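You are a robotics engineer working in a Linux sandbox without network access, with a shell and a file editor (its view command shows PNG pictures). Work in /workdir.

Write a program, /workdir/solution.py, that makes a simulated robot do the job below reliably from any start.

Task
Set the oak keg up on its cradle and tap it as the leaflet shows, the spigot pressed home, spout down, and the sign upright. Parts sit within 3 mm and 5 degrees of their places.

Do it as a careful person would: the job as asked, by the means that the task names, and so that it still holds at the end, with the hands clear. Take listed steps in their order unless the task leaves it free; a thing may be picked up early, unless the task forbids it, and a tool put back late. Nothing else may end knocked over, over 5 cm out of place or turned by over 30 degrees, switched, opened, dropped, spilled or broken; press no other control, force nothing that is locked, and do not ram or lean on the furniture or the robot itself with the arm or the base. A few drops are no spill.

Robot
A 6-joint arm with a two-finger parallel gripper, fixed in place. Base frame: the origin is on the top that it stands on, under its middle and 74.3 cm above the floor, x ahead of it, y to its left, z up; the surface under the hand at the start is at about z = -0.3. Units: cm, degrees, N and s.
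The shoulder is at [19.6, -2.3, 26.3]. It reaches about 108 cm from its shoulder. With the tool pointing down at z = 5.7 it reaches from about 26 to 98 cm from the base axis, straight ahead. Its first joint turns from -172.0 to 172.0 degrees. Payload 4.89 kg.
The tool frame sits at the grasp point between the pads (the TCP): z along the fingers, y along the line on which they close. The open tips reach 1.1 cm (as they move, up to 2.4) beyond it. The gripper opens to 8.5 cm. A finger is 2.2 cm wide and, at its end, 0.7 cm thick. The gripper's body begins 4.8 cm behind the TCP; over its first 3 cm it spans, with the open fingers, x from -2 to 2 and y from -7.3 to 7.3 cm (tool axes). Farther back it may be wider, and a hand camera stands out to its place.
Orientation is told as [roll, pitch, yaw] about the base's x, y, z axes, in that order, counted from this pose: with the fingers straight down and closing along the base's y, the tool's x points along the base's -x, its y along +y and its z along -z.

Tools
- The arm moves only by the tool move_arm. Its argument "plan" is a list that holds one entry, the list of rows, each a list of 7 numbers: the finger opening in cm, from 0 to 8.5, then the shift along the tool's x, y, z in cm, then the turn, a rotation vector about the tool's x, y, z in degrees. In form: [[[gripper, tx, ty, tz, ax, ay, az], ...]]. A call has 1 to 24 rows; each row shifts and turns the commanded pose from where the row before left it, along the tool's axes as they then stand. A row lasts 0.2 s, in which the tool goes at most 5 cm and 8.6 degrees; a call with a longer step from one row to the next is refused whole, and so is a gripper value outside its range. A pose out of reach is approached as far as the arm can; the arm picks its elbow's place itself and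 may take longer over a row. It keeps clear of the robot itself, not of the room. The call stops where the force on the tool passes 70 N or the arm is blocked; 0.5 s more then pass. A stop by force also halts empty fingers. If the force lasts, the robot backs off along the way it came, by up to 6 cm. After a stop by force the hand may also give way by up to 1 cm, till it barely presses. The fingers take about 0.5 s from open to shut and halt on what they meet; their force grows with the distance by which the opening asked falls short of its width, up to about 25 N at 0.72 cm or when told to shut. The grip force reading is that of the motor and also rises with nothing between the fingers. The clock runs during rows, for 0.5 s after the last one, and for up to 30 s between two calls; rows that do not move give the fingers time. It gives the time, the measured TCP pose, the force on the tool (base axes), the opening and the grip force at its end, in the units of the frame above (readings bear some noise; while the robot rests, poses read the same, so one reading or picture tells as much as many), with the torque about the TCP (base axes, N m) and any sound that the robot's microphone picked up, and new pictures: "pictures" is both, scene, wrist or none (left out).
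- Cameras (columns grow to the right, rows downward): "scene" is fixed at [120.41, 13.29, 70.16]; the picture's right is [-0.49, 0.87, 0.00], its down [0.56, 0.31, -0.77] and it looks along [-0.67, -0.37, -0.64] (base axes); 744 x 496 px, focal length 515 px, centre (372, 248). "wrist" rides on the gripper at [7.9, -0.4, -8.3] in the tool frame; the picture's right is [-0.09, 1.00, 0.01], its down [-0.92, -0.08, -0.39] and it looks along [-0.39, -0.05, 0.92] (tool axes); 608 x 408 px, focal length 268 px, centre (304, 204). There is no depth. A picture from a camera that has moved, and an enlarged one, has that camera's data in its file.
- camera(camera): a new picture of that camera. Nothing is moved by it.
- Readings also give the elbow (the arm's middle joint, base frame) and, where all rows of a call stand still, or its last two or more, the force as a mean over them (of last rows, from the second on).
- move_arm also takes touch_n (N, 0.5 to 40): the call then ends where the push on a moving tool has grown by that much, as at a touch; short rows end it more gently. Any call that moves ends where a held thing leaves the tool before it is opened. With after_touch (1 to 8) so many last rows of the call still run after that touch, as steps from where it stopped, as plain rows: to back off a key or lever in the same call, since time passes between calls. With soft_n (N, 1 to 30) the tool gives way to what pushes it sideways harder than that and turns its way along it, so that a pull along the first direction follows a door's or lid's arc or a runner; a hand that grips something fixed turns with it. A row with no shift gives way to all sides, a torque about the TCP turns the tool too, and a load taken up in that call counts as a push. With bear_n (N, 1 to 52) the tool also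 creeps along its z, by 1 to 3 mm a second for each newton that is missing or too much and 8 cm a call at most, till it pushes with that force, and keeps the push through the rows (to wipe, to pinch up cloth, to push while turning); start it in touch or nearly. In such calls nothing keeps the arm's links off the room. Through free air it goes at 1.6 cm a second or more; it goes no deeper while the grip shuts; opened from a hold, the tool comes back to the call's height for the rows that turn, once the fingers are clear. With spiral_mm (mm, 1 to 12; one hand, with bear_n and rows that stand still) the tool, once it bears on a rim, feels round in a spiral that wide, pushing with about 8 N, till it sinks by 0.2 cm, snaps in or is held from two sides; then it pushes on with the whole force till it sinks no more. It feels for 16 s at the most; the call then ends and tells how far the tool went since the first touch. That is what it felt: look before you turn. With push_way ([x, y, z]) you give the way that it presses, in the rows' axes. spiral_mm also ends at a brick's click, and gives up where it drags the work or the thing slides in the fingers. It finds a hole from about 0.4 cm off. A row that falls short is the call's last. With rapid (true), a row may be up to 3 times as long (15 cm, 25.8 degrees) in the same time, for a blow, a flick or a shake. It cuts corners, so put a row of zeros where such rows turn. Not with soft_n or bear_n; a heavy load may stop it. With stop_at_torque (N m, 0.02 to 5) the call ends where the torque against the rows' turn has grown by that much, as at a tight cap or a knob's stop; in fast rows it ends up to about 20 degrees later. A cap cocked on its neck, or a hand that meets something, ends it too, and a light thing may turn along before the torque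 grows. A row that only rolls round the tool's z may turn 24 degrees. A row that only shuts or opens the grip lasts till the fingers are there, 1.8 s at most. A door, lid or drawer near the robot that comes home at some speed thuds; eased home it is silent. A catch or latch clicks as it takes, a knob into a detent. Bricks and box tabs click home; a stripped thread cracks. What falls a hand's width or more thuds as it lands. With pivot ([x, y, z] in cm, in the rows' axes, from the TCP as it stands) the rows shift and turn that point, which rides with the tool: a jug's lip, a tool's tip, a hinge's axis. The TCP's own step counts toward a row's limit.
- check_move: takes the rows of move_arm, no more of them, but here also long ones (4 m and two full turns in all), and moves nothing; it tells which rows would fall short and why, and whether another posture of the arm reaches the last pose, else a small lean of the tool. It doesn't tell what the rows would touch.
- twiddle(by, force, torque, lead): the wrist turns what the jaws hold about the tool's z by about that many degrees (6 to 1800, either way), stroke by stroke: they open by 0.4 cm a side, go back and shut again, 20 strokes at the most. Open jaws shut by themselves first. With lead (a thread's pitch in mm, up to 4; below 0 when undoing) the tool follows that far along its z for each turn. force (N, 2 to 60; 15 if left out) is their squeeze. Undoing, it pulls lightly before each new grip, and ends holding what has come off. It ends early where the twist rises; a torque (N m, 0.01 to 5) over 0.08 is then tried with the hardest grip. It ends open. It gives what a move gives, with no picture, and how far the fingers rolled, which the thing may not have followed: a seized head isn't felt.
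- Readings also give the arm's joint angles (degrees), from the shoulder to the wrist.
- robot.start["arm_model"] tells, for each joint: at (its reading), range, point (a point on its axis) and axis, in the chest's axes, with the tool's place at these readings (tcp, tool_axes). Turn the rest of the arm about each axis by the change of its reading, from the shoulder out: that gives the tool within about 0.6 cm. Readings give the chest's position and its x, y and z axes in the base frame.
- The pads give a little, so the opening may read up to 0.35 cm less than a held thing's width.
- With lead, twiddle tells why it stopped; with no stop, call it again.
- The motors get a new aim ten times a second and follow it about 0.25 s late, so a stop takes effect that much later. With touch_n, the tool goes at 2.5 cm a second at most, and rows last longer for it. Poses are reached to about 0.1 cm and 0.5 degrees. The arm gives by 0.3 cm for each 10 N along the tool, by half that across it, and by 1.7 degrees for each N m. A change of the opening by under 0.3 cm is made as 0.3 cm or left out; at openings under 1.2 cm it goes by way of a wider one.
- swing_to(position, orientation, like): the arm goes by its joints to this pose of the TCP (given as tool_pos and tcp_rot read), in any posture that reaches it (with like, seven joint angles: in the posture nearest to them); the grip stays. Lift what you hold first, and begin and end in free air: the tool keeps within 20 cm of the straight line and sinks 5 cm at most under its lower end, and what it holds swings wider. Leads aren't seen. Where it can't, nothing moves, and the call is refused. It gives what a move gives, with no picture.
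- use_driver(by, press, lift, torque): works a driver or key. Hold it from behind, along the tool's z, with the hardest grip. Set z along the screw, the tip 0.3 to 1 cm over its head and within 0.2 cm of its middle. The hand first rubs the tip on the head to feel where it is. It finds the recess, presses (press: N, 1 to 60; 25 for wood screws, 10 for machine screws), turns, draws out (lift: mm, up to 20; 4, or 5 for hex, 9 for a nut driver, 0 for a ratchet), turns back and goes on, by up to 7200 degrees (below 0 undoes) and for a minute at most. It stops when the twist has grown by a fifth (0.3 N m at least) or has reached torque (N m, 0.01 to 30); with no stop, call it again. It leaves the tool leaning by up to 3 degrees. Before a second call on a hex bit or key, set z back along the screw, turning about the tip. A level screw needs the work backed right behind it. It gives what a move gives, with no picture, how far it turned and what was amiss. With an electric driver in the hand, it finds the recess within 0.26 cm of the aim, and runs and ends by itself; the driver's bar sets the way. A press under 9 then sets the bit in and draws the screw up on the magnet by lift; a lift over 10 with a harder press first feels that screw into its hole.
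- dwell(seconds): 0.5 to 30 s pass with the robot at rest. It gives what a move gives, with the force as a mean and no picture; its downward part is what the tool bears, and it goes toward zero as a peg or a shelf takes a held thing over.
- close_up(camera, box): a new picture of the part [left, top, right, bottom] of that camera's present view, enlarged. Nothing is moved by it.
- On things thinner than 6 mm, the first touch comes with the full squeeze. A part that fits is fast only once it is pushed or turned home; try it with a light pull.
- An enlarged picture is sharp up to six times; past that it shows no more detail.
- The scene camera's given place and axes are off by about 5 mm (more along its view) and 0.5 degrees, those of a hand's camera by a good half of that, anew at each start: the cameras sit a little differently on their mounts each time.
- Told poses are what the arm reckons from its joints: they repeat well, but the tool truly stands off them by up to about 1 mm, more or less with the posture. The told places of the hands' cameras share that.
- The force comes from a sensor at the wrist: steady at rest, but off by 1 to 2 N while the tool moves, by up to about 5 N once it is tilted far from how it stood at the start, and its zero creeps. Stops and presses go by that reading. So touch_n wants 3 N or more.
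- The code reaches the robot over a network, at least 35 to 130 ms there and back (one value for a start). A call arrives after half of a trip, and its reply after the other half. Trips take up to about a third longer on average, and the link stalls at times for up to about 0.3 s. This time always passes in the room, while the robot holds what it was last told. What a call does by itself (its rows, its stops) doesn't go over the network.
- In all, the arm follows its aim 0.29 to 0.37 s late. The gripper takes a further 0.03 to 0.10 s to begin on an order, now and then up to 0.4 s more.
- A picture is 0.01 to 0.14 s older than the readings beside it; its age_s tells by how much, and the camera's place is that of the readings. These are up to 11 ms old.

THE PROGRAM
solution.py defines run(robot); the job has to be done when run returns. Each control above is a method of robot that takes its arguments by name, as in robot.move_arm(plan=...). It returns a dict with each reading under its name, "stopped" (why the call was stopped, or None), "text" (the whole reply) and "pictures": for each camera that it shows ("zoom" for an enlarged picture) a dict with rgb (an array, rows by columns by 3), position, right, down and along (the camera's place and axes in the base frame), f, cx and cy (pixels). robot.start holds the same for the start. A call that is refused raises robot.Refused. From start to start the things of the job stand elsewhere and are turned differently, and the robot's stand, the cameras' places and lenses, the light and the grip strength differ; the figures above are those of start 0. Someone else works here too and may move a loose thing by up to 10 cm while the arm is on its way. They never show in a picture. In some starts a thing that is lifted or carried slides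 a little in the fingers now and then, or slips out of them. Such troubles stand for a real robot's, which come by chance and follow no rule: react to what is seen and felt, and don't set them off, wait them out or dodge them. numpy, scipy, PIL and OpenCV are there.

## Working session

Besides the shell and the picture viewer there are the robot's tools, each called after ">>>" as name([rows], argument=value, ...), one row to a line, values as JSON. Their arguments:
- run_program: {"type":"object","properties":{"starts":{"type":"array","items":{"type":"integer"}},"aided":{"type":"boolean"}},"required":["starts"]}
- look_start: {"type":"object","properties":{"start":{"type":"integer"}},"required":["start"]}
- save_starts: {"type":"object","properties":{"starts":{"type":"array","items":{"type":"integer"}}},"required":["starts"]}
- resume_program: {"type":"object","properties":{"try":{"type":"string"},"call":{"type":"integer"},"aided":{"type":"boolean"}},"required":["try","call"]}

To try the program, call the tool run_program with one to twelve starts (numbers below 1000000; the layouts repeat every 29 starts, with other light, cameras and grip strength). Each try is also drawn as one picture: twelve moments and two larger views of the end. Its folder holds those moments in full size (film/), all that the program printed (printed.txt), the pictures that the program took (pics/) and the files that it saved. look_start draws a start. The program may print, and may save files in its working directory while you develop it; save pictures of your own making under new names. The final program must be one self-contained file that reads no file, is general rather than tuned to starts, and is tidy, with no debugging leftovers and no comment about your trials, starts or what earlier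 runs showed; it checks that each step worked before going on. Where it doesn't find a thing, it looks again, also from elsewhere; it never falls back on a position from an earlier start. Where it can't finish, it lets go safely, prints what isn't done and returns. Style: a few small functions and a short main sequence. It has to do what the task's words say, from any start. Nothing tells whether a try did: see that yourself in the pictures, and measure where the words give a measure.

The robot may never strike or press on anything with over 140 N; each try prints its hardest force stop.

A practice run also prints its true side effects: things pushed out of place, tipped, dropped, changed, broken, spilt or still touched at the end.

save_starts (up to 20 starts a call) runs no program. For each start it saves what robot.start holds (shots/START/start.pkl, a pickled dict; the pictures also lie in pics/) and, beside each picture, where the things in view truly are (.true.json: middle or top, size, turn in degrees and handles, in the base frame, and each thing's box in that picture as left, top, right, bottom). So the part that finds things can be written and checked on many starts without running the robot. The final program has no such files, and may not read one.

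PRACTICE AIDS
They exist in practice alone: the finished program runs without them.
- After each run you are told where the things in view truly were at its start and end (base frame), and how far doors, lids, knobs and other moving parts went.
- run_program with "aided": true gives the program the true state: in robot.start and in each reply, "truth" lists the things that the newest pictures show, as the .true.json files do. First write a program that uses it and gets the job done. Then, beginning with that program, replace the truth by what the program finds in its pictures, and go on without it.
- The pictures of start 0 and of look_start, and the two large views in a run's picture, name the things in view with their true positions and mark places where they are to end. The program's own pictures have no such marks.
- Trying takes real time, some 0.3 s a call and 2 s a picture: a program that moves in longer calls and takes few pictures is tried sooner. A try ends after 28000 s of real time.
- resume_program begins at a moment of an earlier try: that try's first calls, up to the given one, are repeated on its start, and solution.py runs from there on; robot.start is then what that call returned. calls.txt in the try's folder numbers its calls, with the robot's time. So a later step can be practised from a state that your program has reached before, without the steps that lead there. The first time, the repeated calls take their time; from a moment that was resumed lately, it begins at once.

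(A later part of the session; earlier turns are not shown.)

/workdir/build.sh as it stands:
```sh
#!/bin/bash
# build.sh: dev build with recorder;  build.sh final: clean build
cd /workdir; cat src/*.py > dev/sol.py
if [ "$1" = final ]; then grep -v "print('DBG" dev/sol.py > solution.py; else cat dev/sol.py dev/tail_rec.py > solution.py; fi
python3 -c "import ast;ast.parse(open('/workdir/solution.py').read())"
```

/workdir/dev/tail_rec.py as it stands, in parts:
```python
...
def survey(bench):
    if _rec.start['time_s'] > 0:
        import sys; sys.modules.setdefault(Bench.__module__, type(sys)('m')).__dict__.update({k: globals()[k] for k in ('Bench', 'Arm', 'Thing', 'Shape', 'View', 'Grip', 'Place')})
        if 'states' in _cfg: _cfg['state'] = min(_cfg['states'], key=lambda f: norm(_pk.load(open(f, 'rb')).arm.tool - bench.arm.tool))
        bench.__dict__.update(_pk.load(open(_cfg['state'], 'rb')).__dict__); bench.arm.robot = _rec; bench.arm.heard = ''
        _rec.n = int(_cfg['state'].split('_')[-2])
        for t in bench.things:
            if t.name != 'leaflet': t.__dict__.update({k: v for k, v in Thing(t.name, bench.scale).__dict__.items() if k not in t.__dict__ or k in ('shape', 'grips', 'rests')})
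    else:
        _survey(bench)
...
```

```bash
cd /workdir && cat src/75_planning.py src/80_handling.py src/90_main.py
```

```text
# ---------------------------------------------------------------- choosing grips

@dataclass(eq=False)
class Hold:
    """A thing's pose in the tool frame, by one of its grips."""
    pose: np.ndarray
    grip: Grip
    cost: float


@dataclass
class Stance:
    """How the hand stands at a thing, where it waits open before or after, and where it holds the thing clear."""
    tool: np.ndarray
    posture: int
    opening: float
    away: np.ndarray
    hover: np.ndarray
    cost: float


@lru_cache(maxsize=None)
def holds(thing):
    """All ways to hold a thing, the best first: in the middle of the pads, by their ends, or by their corners."""
    found = []
    for grip, lean, flip in itertools.product(thing.grips, range(-170, 181, 10), (0, 180) if thing.repeat == 360 else (0,)):
        facing = grip.frame @ turn(z=flip) @ DOWN @ turn(y=lean)
        slant = min(180 - tilt(facing), 70)
        end_on = max(30 - angle(facing[:3, :3] @ HAND_CAMERA, UP), 0)       # the camera should see the thing's foot
        for aside, depth, cost in [(0, grip.depth, 0), (0, 0.35, 20), (0, 0.15, 45), (-0.7, 0.38, 35), (0.7, 0.38, 35),
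                                   (0, 0, 70), (-0.9, 0.1, 70), (0.9, 0.1, 70)]:
            tool = facing @ shift(aside, 0, depth - tip_reach(grip.width))
            found.append(Hold(inv(tool), grip, grip.cost + cost + 0.3 * slant + 0.01 * slant ** 2 + 2 * end_on))
    return sorted(found, key=lambda hold: hold.cost)


@lru_cache(maxsize=None)
def only_pads_touch(thing, hold):
    hand, skin = hand_shape(round(hold.grip.width + 0.25, 1)), apply(hold.pose, thing.shape.skin)
    return hand.gap(skin, 1) > 0.05 and hand.gap(skin * [1, 0, 1] - [0, 0, 0.5], 1) > 0.05


def strain(tool, posture):
    """What it costs to be near the joints' limits; infinite beyond them."""
    free = leeway(joints_for(tool, posture))
    return 2 * np.maximum(15 - free, 0).sum() + 60 * (posture < 0) if free.min() > 0 else np.inf


def stance(tool, posture, width, place, obstacles, least):
    """The stance for a tool pose at a place, or None where there is no room."""
    def room(pose, opening, most=3.0):
        return clearance(joints_for(pose, posture), opening, obstacles, most=most) if strain(pose, posture) < np.inf else -1

    shut = room(tool, width, 0.7)
    outs = [aside * np.cross(UP, place.way) - (place.entry + HOVER) * place.way for aside in (0, 4, -4) if shut > least]
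    hover = next((shift(*out) @ tool for out in outs if room(shift(*out) @ tool, width, 0.7) > least), None)
    for spare in (2.0, 1.2, 0.7) if hover is not None else ():
        opening = min(width + spare, 8.5)
        there = min(shut, room(tool, opening, 0.7))
        for back in (-tool[:3, 2], UP, 0.6 * (UP - tool[:3, 2])) if there > least else ():
            away = shift(*5 * back) @ tool
            if all(room(pose, opening, 0.7) > min(there, 0.6) - 0.05 for pose in straight(tool, away, 1.3)):
                cost = strain(tool, posture) + 10 * (2 - spare) + 20 * (0.7 - there) + 5 * (3 - room(away, opening))
                blind = obstacles.hides(apply(hover, HAND_CAMERA), place.goal[None, :3, 3] - (place.entry + 0.2) * place.way)[0]
                return Stance(tool, posture, opening, away, hover, cost + 20 * blind)
    return None


def stance_at(bench, thing, place, hold, width, obstacles, least=0.07):
    """The best stance for a thing that is held so at a place, or None."""
    tools = thing.likenesses(place.goal) @ inv(hold)
    lowest = (tools[:, 2, :3] @ hand_shape(round(width, 1)).corners.T).min(1) + tools[:, 2, 3] - bench.level
    postures = (1, -1) if norm(place.goal[:2, 3] - SHOULDER[:2]) < 40 else (1,)
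    options = itertools.product(tools[(tools[:, 2, 2] < 0.1) & (lowest > least)], postures)
    best = None
    for tool, posture in sorted(options, key=lambda option: strain(*option)):
        if strain(tool, posture) + 3 < (best.cost if best else np.inf) and not bench.bars(tool):
            found = stance(tool, posture, width, place, obstacles, least)
            best = found if found and (not best or found.cost < best.cost) else best
    return best


def far_over(thing):
    """Whether it is a keg that has rolled too far to be righted with one grip."""
    return thing.name == 'keg' and tilt(thing.pose) > 70 and abs(thing.pose[2, 1]) < 0.5


def righting(thing):
    """The moves that roll a fallen keg upright on the bench, or half way; the fingers cannot hold it out sideways."""
    if thing.name != 'keg' or tilt(thing.pose) < 7:
        return []
    spot = shift(*thing.middle[:2], thing.body.corners[:, 2].min())
    axis = slanted(heading(thing.pose[:3, 2]) - 90, 90)
    return [spot @ thing.resting(turn(*axis * by) @ scaled(thing.pose, 0)) @ inv(thing.pose)
            for by in np.linspace(0, tilt(thing.pose) / (2 if far_over(thing) else 1), 24)]


def stops(bench, thing):
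    """Places to put a thing down meanwhile: in its holder, or any way up on the roomiest spot near by."""
    others = bench.bodies(thing) + block((-11, 11), (-22, 10), (0, 15)).moved(bench.top)

    def merit(spot):
        reach = norm(spot[:2] - SHOULDER[:2])
        room = others.gap(spot + np.outer([0.2, 6, 12], UP), 16)
        return room - 0.06 * norm(spot - thing.middle) - 0.5 * max(abs(reach - 60) - 12, 0)

    spots = grid(np.arange(-48, 49, 3), np.arange(-18, 19, 3), [0]).reshape(-1, 3)
    spot = bench.top @ shift(*max(spots, key=lambda spot: merit(apply(bench.top, spot))))
    holder = [] if thing.home is None else [bench.spot(thing.home, 1.6, 6)]
    return holder + [bench.spot(spot @ turn(z=yaw) @ rest) for rest in thing.rests[not KINDS[thing.name].stands:]
                     for yaw in range(0, (thing.repeat or 1) if abs(rest[2, 2]) > 0.99 else 360, 90)]


class Planner:
    """Chooses how to take one thing from where it lies to a place."""

    def __init__(self, bench, thing):
        self.bench, self.thing, self.stances = bench, thing, {}
        self.obstacles = bench.obstacles(thing, *bench.riders(thing))
        self.riders = sum((rider.body for rider in bench.riders(thing)), Shape())
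        self.here, self.righting = bench.spot(thing.pose, 1), righting(thing)[::-3]

    def stance(self, place, hold):
        if (id(place), hold) not in self.stances:
            obstacles = self.obstacles + self.riders if place is self.here else self.obstacles
            found = stance_at(self.bench, self.thing, place, hold.pose, hold.grip.width, obstacles)
            far = place is self.here and norm(self.thing.middle[:2] - SHOULDER[:2]) > 85
            self.stances[id(place), hold] = found or far and hold.grip.width < 2.7 and self.twisted_stance(hold)
        return self.stances[id(place), hold]

    def twisted_stance(self, hold):
        """A stance at a narrow thing that cannot be reached squarely: the closing fingers turn it on the bench."""
        thing = self.thing
        pivot = shift(*(thing.pose @ hold.grip.frame)[:3, 3])
        for twist in 15, -15, 25, -25, 35, -35:
            place = self.bench.spot(pivot @ turn(z=twist) @ inv(pivot) @ thing.pose, 1)
            found = stance_at(self.bench, thing, place, hold.pose, min(hold.grip.width + 4, 8), self.obstacles + thing.body)
            if found and self.bench.bodies(thing).gap(apply(place.goal, thing.shape.skin), 1) > 0.5:
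                found.cost += 20 + 2 * abs(twist)
                return found
        return None

    def suits(self, hold, *places):
        places = sorted(places, key=lambda place: abs(place.goal[2, 2]))        # lying things leave the fewest choices
        if not only_pads_touch(self.thing, hold) or not all(self.stance(place, hold) for place in places):
            return False
        takes = [self.stance(place, hold) for place in places if place is self.here]
        return all(clearance(joints_for(roll @ take.tool, take.posture), hold.grip.width, self.obstacles) > 0
                   for take in takes for roll in self.righting)

    def shared_hold(self, a, b):
        """The best hold that suits both places, or None."""
        best, least = None, np.inf
        for hold in holds(self.thing):
            if hold.cost + 10 < least and self.suits(hold, a, b):
                cost = hold.cost + self.stance(a, hold).cost + self.stance(b, hold).cost
                best, least = (hold, cost) if cost < least else (best, least)
        return best

    def next_move(self, places):
        """The hold, the stance to take it, and one of the places or else a stop on the way there; or None."""
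        meanwhile = stops(self.bench, self.thing)
        for _ in range(4) if self.shared_hold(self.here, self.here) else ():
            for place in places:
                hold = self.shared_hold(self.here, place)
                if hold:
                    return hold, self.stance(self.here, hold), place
            places = [stop for stop in meanwhile if any(self.shared_hold(place, stop) for place in places)]
        return None


# ---------------------------------------------------------------- handling things

def notice_moved(bench, view, thing):
    """Mark the loose things round a thing that the view should show and doesn't."""
    for other in bench.loose():
        screen = bench.bodies(other)
        if 0 < norm(other.middle - thing.middle) < 22 and view.sees(other.body.corners, screen).mean() > 0.7:
            other.known = fit_pose(other.shape, [view], other.pose, RESTING, 0.3, screen)[1] > 0.3 / max(thing.tries, 1) ** 0.5
            print('DBG   neighbour', other.name, round(fit_pose(other.shape, [view], other.pose, RESTING, 0.3, screen)[1], 2))
            if not other.known:
                raise Trouble(f'the {other.name} is not where it was')


def grasp(bench, thing, hold, take):
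    """Shut the fingers on a thing, after a last look at it from close by."""
    arm, planned = bench.arm, thing.pose
    arm.opening = take.opening
    if not bench.approach(take.posture, take.away, take.tool, take.hover):
        raise Trouble(f'there is no way to the {thing.name}')
    notice_moved(bench, arm.look(), thing)
    pose, agreed = refit(thing.shape, [arm.look(thing.body.corners)], planned, UNMOVED, bench.bodies(thing))
    print('DBG before', thing.name, offset(planned, pose).round(2), round(agreed, 2), 'lean', round(180 - tilt(take.tool)), 'cost', round(hold.cost), round(take.cost))
    if agreed < DOUBTFUL or norm(apply(pose - planned, thing.shape.corners), axis=1).max() > 0.5:
        thing.pose, thing.known = pose if agreed > SURE else planned, False
        raise Trouble(f'the {thing.name} is not where it was')
    tool = bench.unsunk(thing, pose) @ inv(planned) @ take.tool
    touched = arm.slide_to(tool, 0.5, touch_n=5)
    if not touched or norm((tool - arm.tool)[:3, 3]) < 0.25:
        arm.set_opening(0)
    print('DBG grip', arm.width, round(hold.grip.width, 2), arm.force, touched)
    if abs(arm.width - hold.grip.width) > 0.35:
        arm.set_opening(take.opening)
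        arm.slide_to(take.away, 1.5)
        thing.known = False
        raise Trouble(f'the fingers did not get the {thing.name}')
    held = inv(arm.tool) @ tool @ hold.pose
    bench.held, bench.hold, bench.held_width = thing, shift(y=-(held @ hold.grip.frame)[1, 3]) @ held, arm.width


def measure_hold(bench, view, enough=1.0):
    """Correct how the thing sits in the hand, by the hand camera's view and one from the scene camera,
    unless the first agrees well enough as it is; tell whether they show it there."""
    thing, tool, screen = bench.held, bench.arm.tool, bench.bodies()
    guess, pads = tool @ bench.hold, tool @ shift(z=tip_reach(bench.arm.width) - 0.7)
    bench.hold_agreed = before = agreement(thing.shape, [view], [guess], screen)
    if before > max(enough, DOUBTFUL):
        return True
    from_afar = bench.arm.look(apply(guess, thing.shape.corners), 'scene')
    from_afar.doubt = bench.scene_doubt
    near = fit_pose(thing.shape, [view, from_afar], guess, IN_HAND, 0.35, screen, pads)
    far = refit(thing.shape, [view, from_afar], guess, IN_HAND, screen, pads)
    fits = [(pose, both, agreement(thing.shape, [view], [pose], screen)) for pose, both in (near, far)]
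    pose, both, after = max(fits, key=lambda fit: fit[2] - 0.2 * norm(apply(fit[0] - guess, thing.shape.middle)))
    print('DBG hold', (offset(guess, pose)).round(2), round(before, 2), round(both, 2), round(after, 2))
    if (pose - guess)[2, 3] > 0.15 and after < before + 0.08:       # nothing slides upward by itself
        return before > DOUBTFUL
    if max(both, after) > DOUBTFUL:
        bench.hold, bench.hold_agreed = inv(tool) @ pose, after
    return max(both, after) > DOUBTFUL


def let_down(bench):
    """Lower the held thing onto whatever is under it, let go and draw back."""
    arm = bench.arm
    arm.slide_to(shift(z=bench.level - arm.aim[2, 3]) @ arm.aim, 0.3, touch_n=4)
    arm.set_opening(arm.width + 1.5)
    bench.lose_held()
    arm.slide_to(arm.aim @ shift(z=-5), 0.5, touch_n=6)


def work_loose(bench):
    """Begin to lift a thing with a round shank, and twist it to and fro for as long as it sticks."""
    arm, pivot = bench.arm, shift(*bench.held.middle)
    zero = arm.feel()
    for _ in range(8):
        if all((zero - arm.feel(0.22 * UP))[2] < 7 for _ in range(2)):
            return
        print('DBG stuck', arm.force - zero)
        arm.follow([pivot @ turn(z=25 * np.sin(a)) @ inv(pivot) @ arm.aim for a in np.linspace(0, 2 * np.pi, 22)])
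        bench.check_hold()


def lift(bench):
    arm, thing = bench.arm, bench.held
    if thing.name in ('handle', 'peg'):
        work_loose(bench)
    arm.slide_to(shift(z=1 + HOVER) @ arm.aim, 0.7)
    bench.check_hold()
    if not measure_hold(bench, arm.look(apply(arm.tool @ bench.hold, thing.shape.corners))):
        let_down(bench)
        raise Trouble(f'the {thing.name} did not sit in the hand as it should')


def carry(bench, place):
    """Bring the held thing close to a place; return the stance there, or None where there is no way."""
    there = stance_at(bench, bench.held, place, bench.hold, bench.arm.width, bench.obstacles(), -0.1)
    return there if there and bench.approach(there.posture, there.hover, there.tool, there.away) else None


def line_up(bench, place, goal, gap):
    """See the held thing and its place in one picture, and bring it to the gap before that; return the goal, corrected."""
    arm, thing, base, close = bench.arm, bench.held, place.base, gap < 0.5
    view = arm.look(np.r_[apply(arm.tool @ bench.hold, thing.shape.corners), apply(place.goal, thing.shape.corners)])
    if not measure_hold(bench, view, bench.hold_agreed - 0.08 if close else 1):      # close up, their edges mingle
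        raise Trouble(f'the {thing.name} does not sit in the hand as it should')
    screen = bench.bodies(base) + thing.shape.moved(arm.tool @ bench.hold)
    mark = place.mark.moved(scale=bench.scale) if place.mark else base.shape
    pose, agreed = fit_pose(mark, [view], base.pose, [0.06, 0.06, 0.05, 0.1, 0.1, 0.2], 0.2, screen)
    print('DBG base', offset(base.pose, pose).round(2), round(agreed, 2))
    goal = thing.likeness(pose @ place.seat if agreed > 0.3 else goal, arm.tool @ bench.hold)
    if clearance(joints_for(goal @ inv(bench.hold), np.sign(arm.joints[4])), arm.width, bench.obstacles()) < -0.25:
        raise Trouble(f'the {thing.name} has slid too far in the fingers')
    tool = shift(*-(place.entry + gap) * place.way) @ goal @ inv(bench.hold)
    if not arm.slide_to(tool, 0.5, touch_n=4) and close:
        arm.settle_at(tool)
    bench.check_hold()
    print('DBG over', offset(goal, arm.tool @ bench.hold).round(2), arm.force)
    return goal


def missing(bench, place, goal):
    """How far the held thing has yet to go in."""
    return (goal - bench.arm.tool @ bench.hold)[:3, 3] @ place.way


def lower_in(bench, place, goal, zero):
    """Lower the thing till it touches, and feel round for the opening if that is early; tell whether it is in."""
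    arm = bench.arm
    for _ in range(2):
        if missing(bench, place, goal) > 0.12 and (zero - arm.force) @ place.way < 3:
            arm.slide_to(shift(*(missing(bench, place, goal) + 0.5) * place.way) @ arm.aim, 0.15, touch_n=4)
            print('DBG down', offset(goal, arm.tool @ bench.hold).round(2), arm.force)
    if 0.3 < missing(bench, place, goal) < place.entry + 0.35 and place.push:
        arm.follow([arm.aim] * 2, bear_n=place.push, spiral_mm=3, push_way=(place.way @ arm.aim[:3, :3]).tolist())
        print('DBG spiral', offset(goal, arm.tool @ bench.hold).round(2), arm.force)
    return missing(bench, place, goal) < 0.35 or not place.entry


def feel_in(bench, place, goal, zero):
    """Enter in small steps till the thing snaps in or bears on its seat; tell whether it is in.
    On the rim it tries spots ever further round the goal; deeper in it gives way to the sideward push."""
    arm, way = bench.arm, place.way
    free_till, friction = (place.entry - 0.2, 7) if place.push > TIGHT else (0.35, 1.3)
    dodge, step, jams, spots, arm.heard = [], 0.2 * way, 0, 0, ''
    for _ in range(45):
        force = arm.feel(*dodge, step) - zero
        bench.check_hold()
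        against, left, dodge = -force @ way, missing(bench, place, goal), []
        jammed = against > friction and left > free_till
        print('DBG step', offset(goal, arm.tool @ bench.hold).round(2)[:3], (force @ goal[:3, :3]).round(1), 'JAM' * int(jammed))
        if 'snap' in arm.heard or against > place.push and not jammed or left < (-1.2 if place.mark else -0.4):
            return 'snap' in arm.heard or not place.mark
        if jammed:
            jams += 1
            aside = 0.07 * (force + against * way) / norm(force + against * way)
            if place.entry - left < (0.12 if jams < 3 else 0.35):
                spots += 1
                spot = 0.08 * spots ** 0.5 * (turn(*137.5 * spots * way) @ goal)[:3, 0]
                aside = spot + (goal - arm.tool @ bench.hold)[:3, 3] - left * way
            dodge = [-max(0.2, 0.05 * against) * way, aside]
        if spots > 9 or jams - spots > 5:
            break
        step = 0.2 * (way - KEG_DIP * UP * (place.mark is not None and left < 0))
    return False


def draw_keg_home(bench, place):
    """The push on the spigot slides the keg along its cradle: draw it back by the spigot."""
    for _ in range(2):
        back = missing(bench, place, place.base.place.goal @ place.seat) - 0.05
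        if back < -0.06:
            print('DBG pull', back)
            bench.arm.feel(back * place.way + KEG_DIP * max(-back - 0.2, 0) * UP)


def insert(bench, place):
    """Set the held thing into its place, aiming anew where it does not go in."""
    arm, enter = bench.arm, lower_in if place.base is bench.board else feel_in
    for _ in range(3 if place.base is bench.board else 1):
        zero = arm.feel()
        goal = line_up(bench, place, place.goal, 0.7)
        clear = arm.aim
        entered = enter(bench, place, line_up(bench, place, goal, 0.3), zero)
        bench.check_hold()
        if entered:
            return
        arm.slide_to(shift(*-1.5 * place.way) @ clear, 0.5)
    for doubted in bench.loose() if place.base is bench.board else [place.base]:
        doubted.known = False
    raise Trouble(f'the {bench.held.name} did not go in')


def release(bench, there):
    """Ease the push, let go and draw back."""
    arm, thing = bench.arm, bench.held
    if norm(arm.force) > 7:
        arm.follow([arm.tool] * 2)
    for one in bench.riders(thing) + [thing]:
        one.pose = arm.tool @ bench.hold @ inv(thing.pose) @ one.pose
    bench.held = None
    arm.set_opening(there.opening)
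    arm.slide_to(arm.aim @ inv(there.tool) @ there.away, 1.5)


def put(bench, places):
    """Carry the held thing to the first of the places that can be reached, set it in, and see how it sits."""
    thing, keg = bench.held, bench.named('keg')[0]
    for place in places:
        there = carry(bench, place)
        if there:
            insert(bench, place)
            if place.mark:
                draw_keg_home(bench, place)
            release(bench, there)
            inspect(bench, thing, bench.riders(thing) if place.base is bench.board else dict.fromkeys([keg, place.base]))
            print('DBG inspected', thing.name, offset(thing.likeness(place.goal, thing.pose), thing.pose).round(2))
            return
    raise Trouble(f'there is no way to put the {thing.name} there')


def free_hand(bench):
    """Put what is still in the hand on a free spot, or else straight down."""
    if bench.held:
        with suppress(Trouble):
            put(bench, stops(bench, bench.held))
    if bench.held:
        let_down(bench)


def press_home(bench, thing):
    """Press a tight part that has stuck short of its seat with the shut fingers."""
    arm = bench.arm
    on_top = shift(z=thing.shape.corners[:, 2].max() + tip_reach(0)) @ DOWN
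    there = stance_at(bench, thing, Place(thing, np.eye(4)), inv(on_top), 0, bench.obstacles(thing))
    arm.opening = 0
    if not there or not bench.travel(there.hover, there.posture):
        raise Trouble(f'there is no way to press the {thing.name}')
    arm.slide_to(there.tool, 0.3, touch_n=4)
    arm.follow([arm.aim] * 12, bear_n=48)
    arm.slide_to(there.away, 1.0)
    inspect(bench, thing, [thing.place.base])


def move(bench, thing, places):
    """Take a thing to one of the places or one stop nearer to them; tell whether there is a grip for that."""
    thing.pose = bench.unsunk(thing, thing.pose)
    planner = Planner(bench, thing)
    plan = planner.next_move([planner.here] if far_over(thing) else places)
    if plan:
        hold, take, place = plan
        hold.cost += 15         # a further try will differ
        grasp(bench, thing, hold, take)
        bench.arm.follow([roll @ bench.arm.aim for roll in righting(thing)])
        if place is planner.here:
            let_down(bench)
        else:
            lift(bench)
            put(bench, [place])
    return bool(plan)


# ---------------------------------------------------------------- the job

# The leaflet's steps: part, what it goes on, its seat there, how far it enters, the push, the way in.
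STEPS = [('rail', 'board', shift(-RAIL_X, 0, -SLOT_DEPTH) @ turn(z=90), SLOT_DEPTH, 10),
         ('rail', 'board', shift(RAIL_X, 0, -SLOT_DEPTH) @ turn(z=90), SLOT_DEPTH, 10),
         ('saddle', 'board', shift(0, SADDLE_Y, SADDLE_Z), 1.4, 10),
         ('saddle', 'board', shift(0, -SADDLE_Y, SADDLE_Z), 1.4, 10),
         ('dish', 'board', shift(0, TAP_Y, -SLOT_DEPTH), SLOT_DEPTH, 8),
         ('keg', 'board', shift(z=KEG_Z), 1.5, 0),
         ('spigot', 'keg', shift(0, HEAD_Y - 3.95, TAP_Z), 1.9, 15, (0, 1, 0), TAP_HOLE),
         ('handle', 'spigot', shift(z=1.2 - 1.77), 1.8, 1.3),
         ('bung', 'keg', shift(z=NECK_TOP - 1), 1.0, 30),
         ('peg', 'bung', shift(z=1.0), 1.6, 25),
         ('sign', 'board', shift(*SIGN_AT, -SLOT_DEPTH), SLOT_DEPTH, 8)]


def assign_places(bench):
    """The parts in the leaflet's order, each with its place."""
    parts = []
    for name, base, seat, entry, *how in STEPS:
        parts.append(next(thing for thing in bench.named(name) if thing not in parts))
        parts[-1].place = Place(bench.named(base)[0], scaled(seat, bench.scale), entry * bench.scale, *how)
    return parts


def sits(part):
    """Whether a part is in its place. Its seat holds it there, so once it has been seen home only a clear miss counts."""
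    settled = part.fitted and part.name != 'keg'
    askew = 2.2 if part.place.push > TIGHT and part.tries < 2 else 4        # a further press sets a tight part straight
    limits = (0.4, 0.55, 6) if settled else (0.22, 0.4, askew) if part.tries < 3 else (0.3, 0.5, 5)
    return part.known and np.less(part.place.miss(part), limits).all()


def recover(bench):
    """Put down what is still in the hand, and find what is lost."""
    free_hand(bench)
    for thing in bench.things:
        thing.sought = not thing.known and (thing.sought or not find_again(bench, thing, thing.rests, rounds=1))


def advance(bench, part):
    """Bring a part nearer to being fitted, or move a thing that is in its way."""
    place = part.place
    if not part.known and not find_again(bench, part, part.rests):
        raise GiveUp(f'the {part.name} was not found')
    part.sought = False
    if place.push > TIGHT and place.miss(part)[1] < place.entry - 0.15:
        return press_home(bench, part)
    others = [thing for thing in bench.loose() if thing is not part]
    near = [thing for thing in others if thing.body.gap(np.array([part.middle, place.goal[:3, 3]]), 9) < 9]
    for thing in [thing for thing in others if bench.over_board(thing) and not thing.tries] + [part] + near:
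        if move(bench, thing, [place] if thing is part else stops(bench, thing)):
            return None
    raise GiveUp(f'no grip takes the {part.name} to its place')


def assemble(bench, parts):
    """Work at the first part that does not sit in its place, till all do."""
    for _ in range(50):
        try:
            recover(bench)
            for part in parts:
                part.fitted = sits(part)
            part = next((part for part in parts if not part.fitted), None)
            if part is None:
                return
            part.tries += 1
            if part.tries > 12:
                raise GiveUp(f'the {part.name} could not be fitted')
            advance(bench, part)
        except Trouble as trouble:
            print(trouble)


def review(bench):
    """Look once more at all that lies open to view; the cradle is as right as the keg on it."""
    keg, dish, spigot, handle, bung, peg = (bench.named(name)[0] for name in 'keg dish spigot handle bung peg'.split())
    inspect(bench, keg, [bung, peg])
    inspect(bench, handle, [spigot, dish])


def insist(step, bench):
    """Repeat a step, a few times at most, till it meets no trouble."""
    for _ in range(3):
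        try:
            return step(bench)
        except Trouble as trouble:
            print(trouble)
    raise GiveUp('the trouble does not end')


def run(robot):
    bench = Bench(robot)
    try:
        insist(survey, bench)
        parts = assign_places(bench)
        assemble(bench, parts)
        insist(review, bench)
        assemble(bench, parts)
    except (GiveUp, robot.Refused) as reason:
        print(reason)
    free_hand(bench)
    with suppress(Trouble):
        bench.keep_above(TALLEST)
    for part in bench.things: part.place and part.known and print('DBG final', part.name, np.round(part.place.miss(part), 2), part.known)
    undone = Counter(step[0] for step in STEPS) - Counter(thing.name for thing in bench.things if thing.fitted)
    print('Not fitted: ' + ', '.join(undone.elements()) if undone else 'The keg is set up and tapped.')
```

```bash
cd /workdir && W=200 ./L 042_start42 | head -60
```

```text
[414] ==== keg [0.43 26.83 111.59]
[419] there is no way to the keg
[419] ==== keg [0.43 26.83 111.59]
[424] there is no way to the keg
[424] ==== keg [0.43 26.83 111.59]
[429] there is no way to the keg
[429] ==== keg [0.43 26.83 111.59]
[434] there is no way to the keg
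[434] ==== keg [0.43 26.83 111.59]
[439] there is no way to the keg
[439] ==== keg [0.43 26.83 111.59]
[444] there is no way to the keg
[444] ==== keg [0.43 26.83 111.59]
[449] there is no way to the keg
[449] ==== keg [0.43 26.83 111.59]
[454] there is no way to the keg
[454] ==== keg [0.43 26.83 111.59]
[459] there is no way to the keg
[459] the keg could not be fitted
[461] final keg [0.43 26.83 111.59] True
[461] final rail [-0.1 0.12 0.15] True
[461] final rail [-0.07 0.07 0.2] True
[461] final saddle [-0.16 0.21 0.13] True
[461] final saddle [-0.16 0.17 0.16] True
[461] final spigot [-22.23 44.77 111.63] True
[461] final sign [-0.49 38.54 0.42] True
[461] final dish [-0.03 0.16 0.24] True
[461] final bung [-15.81 21.47 177.03] True
[461] final peg [-0.82 44.67 0.59] True
[461] final handle [-4.24 33.81 64.63] True
[461] Not fitted: keg, spigot, handle, bung, peg, sign
[461] real 17 s, robot 11 s, cpu 7
```

View /workdir/runs/042_start42/film.png

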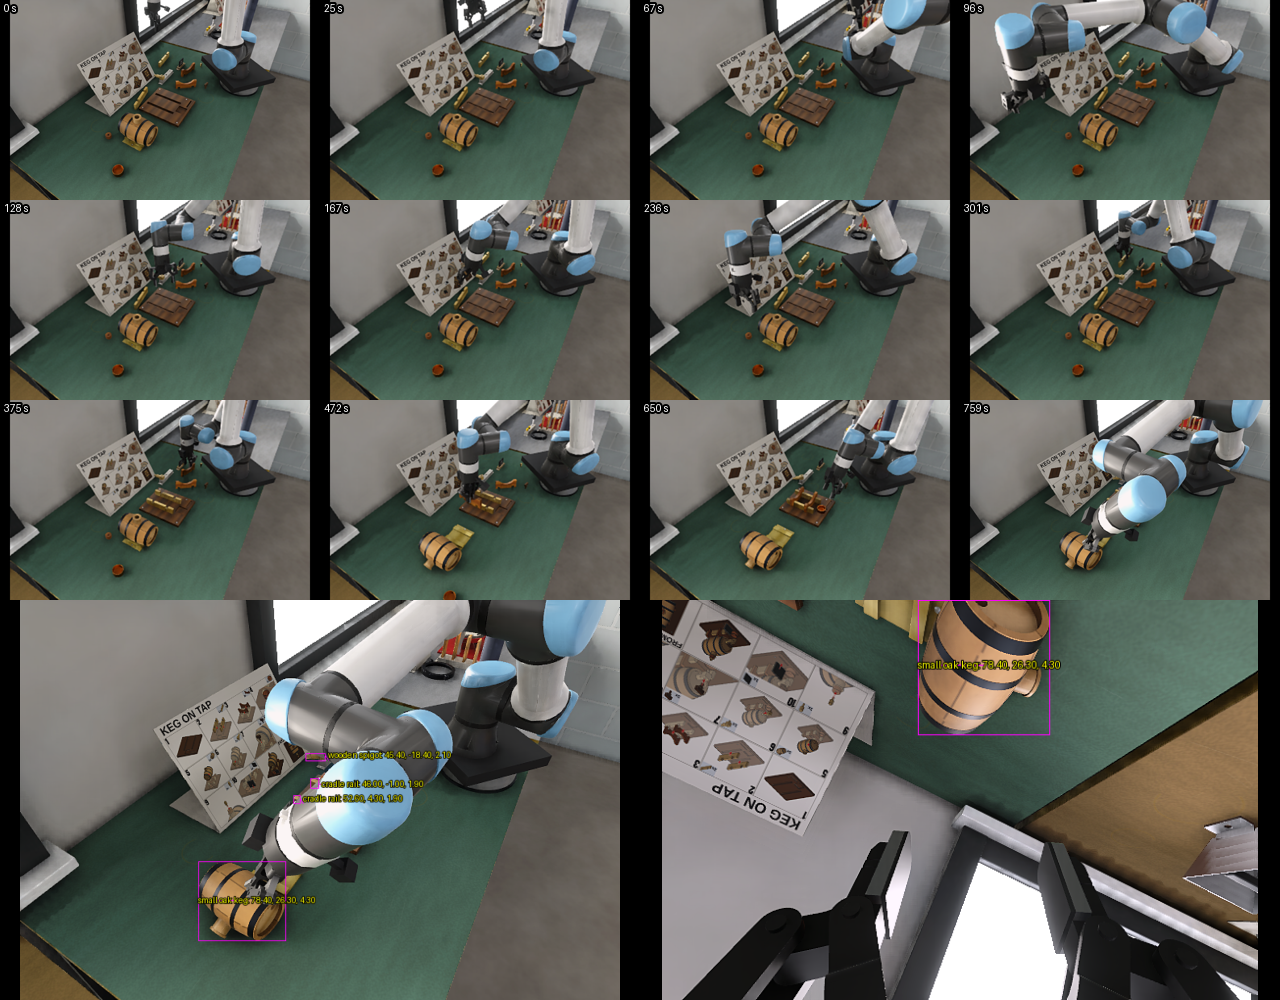

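```bash
cd /workdir && sed -i "s/key=lambda f: norm(_pk.load(open(f, 'rb')).arm.tool - bench.arm.tool))/key=lambda f: norm(_pk.load(open(f, 'rb')).arm.tool[:3, 3] - _rec._r.start['tool_pos']))/" dev/tail_rec.py && grep -n "states" dev/tail_rec.py && ./build.sh
```

```text
46:        if 'states' in _cfg: _cfg['state'] = min(_cfg['states'], key=lambda f: norm(_pk.load(open(f, 'rb')).arm.tool[:3, 3] - _rec._r.start['tool_pos']))
```

>>> resume_program(try="041_start42", call=470, aided=true)

```text
start 42: the program ran to its end; ended at 853 s after 61 calls; force stops 0; side effects: none; picture: runs/043_start42/film.png
truly, at the start (base frame, cm): cradle rail middle [33.8, -39.5, 1.1], turned -135.0 degrees; cradle saddle middle [23.9, -21.5, 1.8], turned -155.0 degrees; cradle rail middle [59.9, -6.2, 1.1], turned -130.0 degrees; cradle saddle middle [31.7, -8.3, 1.8], turned -12.0 degrees; small oak keg middle [68.0, 18.2, 6.8], turned -141.0 degrees; spigot handle middle [20.9, -3.3, 1.2], turned 30.0 degrees; wooden bung middle [81.2, 13.6, 0.5], turned -160.0 degrees; vent peg middle [12.8, -24.4, 0.9], turned -76.0 degrees; copper drip dish middle [80.4, 32.1, 0.4], turned 94.0 degrees; chalk sign middle [25.2, -29.8, 2.2], turned -141.0 degrees; wooden spigot middle [44.6, -19.4, 2.2], turned -141.0 degrees; keg leaflet middle [67.6, -19.7, 12.5], turned -143.0 degrees
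truly, at the end (base frame, cm): cradle rail middle [52.6, 4.3, 1.9], turned -51.0 degrees; cradle saddle middle [52.0, -1.7, 3.7], turned 39.0 degrees; cradle rail middle [46.0, -1.0, 1.9], turned -51.0 degrees; cradle saddle middle [46.6, 4.9, 3.7], turned 39.0 degrees; small oak keg middle [49.3, 1.6, 10.5], turned -141.0 degrees; spigot handle middle [20.9, -3.3, 1.2], turned 30.0 degrees; wooden bung middle [81.2, 13.6, 0.5], turned -160.0 degrees; vent peg middle [12.8, -24.4, 0.9], turned -76.0 degrees; copper drip dish middle [42.6, 9.7, 1.1], turned 37.0 degrees; chalk sign middle [25.2, -29.8, 2.2], turned -141.0 degrees; wooden spigot middle [45.4, -18.4, 2.1], turned -108.0 degrees; keg leaflet middle [67.6, -19.7, 12.5], turned -143.0 degrees
real 74 s, robot 61 s, cpu 14
```

```bash
cd /workdir && W=200 ./L 043_start42 | head -60
```

```text
[470] ==== keg [0.82 38.75 113.29]
[475] before keg [-0.06 -0.05 0.03 -0.14 0.38 0.26] 0.8 lean 13 cost 85 0
[477] grip 3.71 3.75 [0.21 -1.31 1.11] None
[489] neck 0.82 0.02
[497] necks [(55, 0.33), (60, 0.35), (65, 0.81), (70, 0.81), (75, 0.73), (80, 0.31), (305, 0.34), (310, 0.33), (315, 0.34)]
[497] seen keg [-0.35 0.23 -0.62 -1.63 66.74 1.23] 0.9
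[497] ==== keg [0.67 37.6 46.81]
[502] before keg [-0.05 -0.02 -0.04 0.04 -0.05 0.03] 0.92 lean 16 cost 33 0
[504] grip 3.71 3.75 [-0.14 -1.32 2.23] None
[508] hold [0.73 0.01 0.06 0.01 -5.88 -0.19] 0.2 0.9 0.87
[514] hold [-0.01 -0.01 -0.01 0.1 0.1 -0.07] 0.86 0.89 0.86
[514] base [0. 0. -0. 0. -0. -0.] 0.04
[515] over [0.02 -0.08 1.99 0.01 0.19 -0.33] [-0.1 2.5 -4.6]
[516] base [0. 0.03 -0.01 0.01 -0. -0.] 0.04
[520] over [-0.02 0.04 1.67 0.01 0.09 0.17] [-0.3 2.9 -4.7]
[521] down [-0.08 0.03 -0.01 0.01 0.09 0.17] [0.3 2.8 -3.4]
[527] register [0.01 -0.01 -0.01 0. 0. -0.06] 0.77
[531] register [0.01 -0.03 -0.02 0. 0. -0.01] 0.63
[531] neck 0.86 0.71
[531] seen keg [-0.02 0.01 -0.09 -0.05 -0.24 0.01] 0.86
[531] inspected keg [-0.1 0.04 -0.1 -0.04 -0.14 0.19]
[531] real 74 s, robot 61 s, cpu 14
```

>>> resume_program(try="041_start47", call=414, aided=true)

```text
start 47: the program ran to its end; ended at 729 s after 57 calls; force stops 0; side effects: none; picture: runs/044_start47/film.png
truly, at the start (base frame, cm): cradle rail middle [16.5, -61.9, 1.8], turned -157.0 degrees; cradle saddle middle [36.6, -18.2, 2.5], turned 160.0 degrees; cradle rail middle [23.6, -36.4, 1.8], turned 97.0 degrees; cradle saddle middle [12.5, -31.0, 2.5], turned -12.0 degrees; small oak keg middle [68.6, -40.8, 7.7], turned 174.0 degrees; spigot handle middle [-2.4, -30.3, 1.9], turned 109.0 degrees; wooden bung middle [60.4, -29.2, 1.1], turned 168.0 degrees; vent peg middle [16.8, -19.7, 1.5], turned -114.0 degrees; copper drip dish middle [83.2, -21.6, 1.0], turned -54.0 degrees; chalk sign middle [4.4, -44.1, 2.9], turned 174.0 degrees; wooden spigot middle [25.7, -50.7, 2.9], turned 174.0 degrees; keg leaflet middle [55.3, -62.9, 12.4], turned 176.0 degrees
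truly, at the end (base frame, cm): cradle rail middle [39.3, -38.7, 2.6], turned -96.0 degrees; cradle saddle middle [44.2, -34.9, 4.5], turned 174.0 degrees; cradle rail middle [48.0, -39.8, 2.6], turned 84.0 degrees; cradle saddle middle [43.2, -43.6, 4.5], turned -6.0 degrees; small oak keg middle [43.7, -39.2, 11.6], turned 174.0 degrees; spigot handle middle [-2.4, -30.3, 1.9], turned 109.0 degrees; wooden bung middle [60.4, -29.2, 1.1], turned 168.0 degrees; vent peg middle [16.8, -19.7, 1.5], turned -114.0 degrees; copper drip dish middle [44.7, -28.5, 1.8], turned -2.0 degrees; chalk sign middle [4.4, -44.1, 2.9], turned 174.0 degrees; wooden spigot middle [25.7, -50.7, 2.9], turned 174.0 degrees; keg leaflet middle [55.3, -62.9, 12.4], turned 176.0 degrees
real 70 s, robot 59 s, cpu 12
```

>>> resume_program(try="041_start39", call=262, aided=true)

```text
start 39: the program ran to its end; ended at 601 s after 68 calls; force stops 0; side effects: none; picture: runs/045_start39/film.png
truly, at the start (base frame, cm): cradle rail middle [98.5, -7.7, 1.6], turned 5.0 degrees; cradle saddle middle [61.8, -39.4, 2.3], turned 91.0 degrees; cradle rail middle [78.0, -35.7, 1.6], turned -34.0 degrees; cradle saddle middle [106.0, -25.1, 2.3], turned 66.0 degrees; small oak keg middle [40.2, 7.9, 7.3], turned -41.0 degrees; spigot handle middle [87.1, -10.2, 1.6], turned 39.0 degrees; wooden bung middle [30.0, 17.9, 0.9], turned -124.0 degrees; vent peg middle [68.4, 2.3, 1.3], turned -78.0 degrees; copper drip dish middle [38.0, -13.0, 0.8], turned -98.0 degrees; chalk sign middle [95.0, -25.7, 2.7], turned -41.0 degrees; wooden spigot middle [81.2, -8.4, 2.7], turned -41.0 degrees; keg leaflet middle [74.1, 19.2, 12.5], turned -46.0 degrees
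truly, at the end (base frame, cm): cradle rail middle [94.5, -12.8, 0.4], turned -16.0 degrees; cradle saddle middle [61.8, -39.4, 2.3], turned 91.0 degrees; cradle rail middle [78.0, -35.7, 1.6], turned -34.0 degrees; cradle saddle middle [106.0, -25.1, 2.3], turned 66.0 degrees; small oak keg middle [40.2, 7.9, 7.3], turned -41.0 degrees; spigot handle middle [84.0, -5.8, 0.5], turned 0.0 degrees; wooden bung middle [30.0, 17.9, 0.9], turned -124.0 degrees; vent peg middle [68.4, 2.3, 1.3], turned -78.0 degrees; copper drip dish middle [38.0, -13.0, 0.8], turned -98.0 degrees; chalk sign middle [95.0, -25.7, 2.7], turned -41.0 degrees; wooden spigot middle [81.2, -8.4, 2.7], turned -41.0 degrees; keg leaflet middle [74.1, 19.2, 12.5], turned -46.0 degrees
the handle is not where it was
no grip takes the rail to its place
Not fitted: rail, rail, saddle, saddle, dish, keg, spigot, handle, bung, peg, sign
real 99 s, robot 66 s, cpu 34
```

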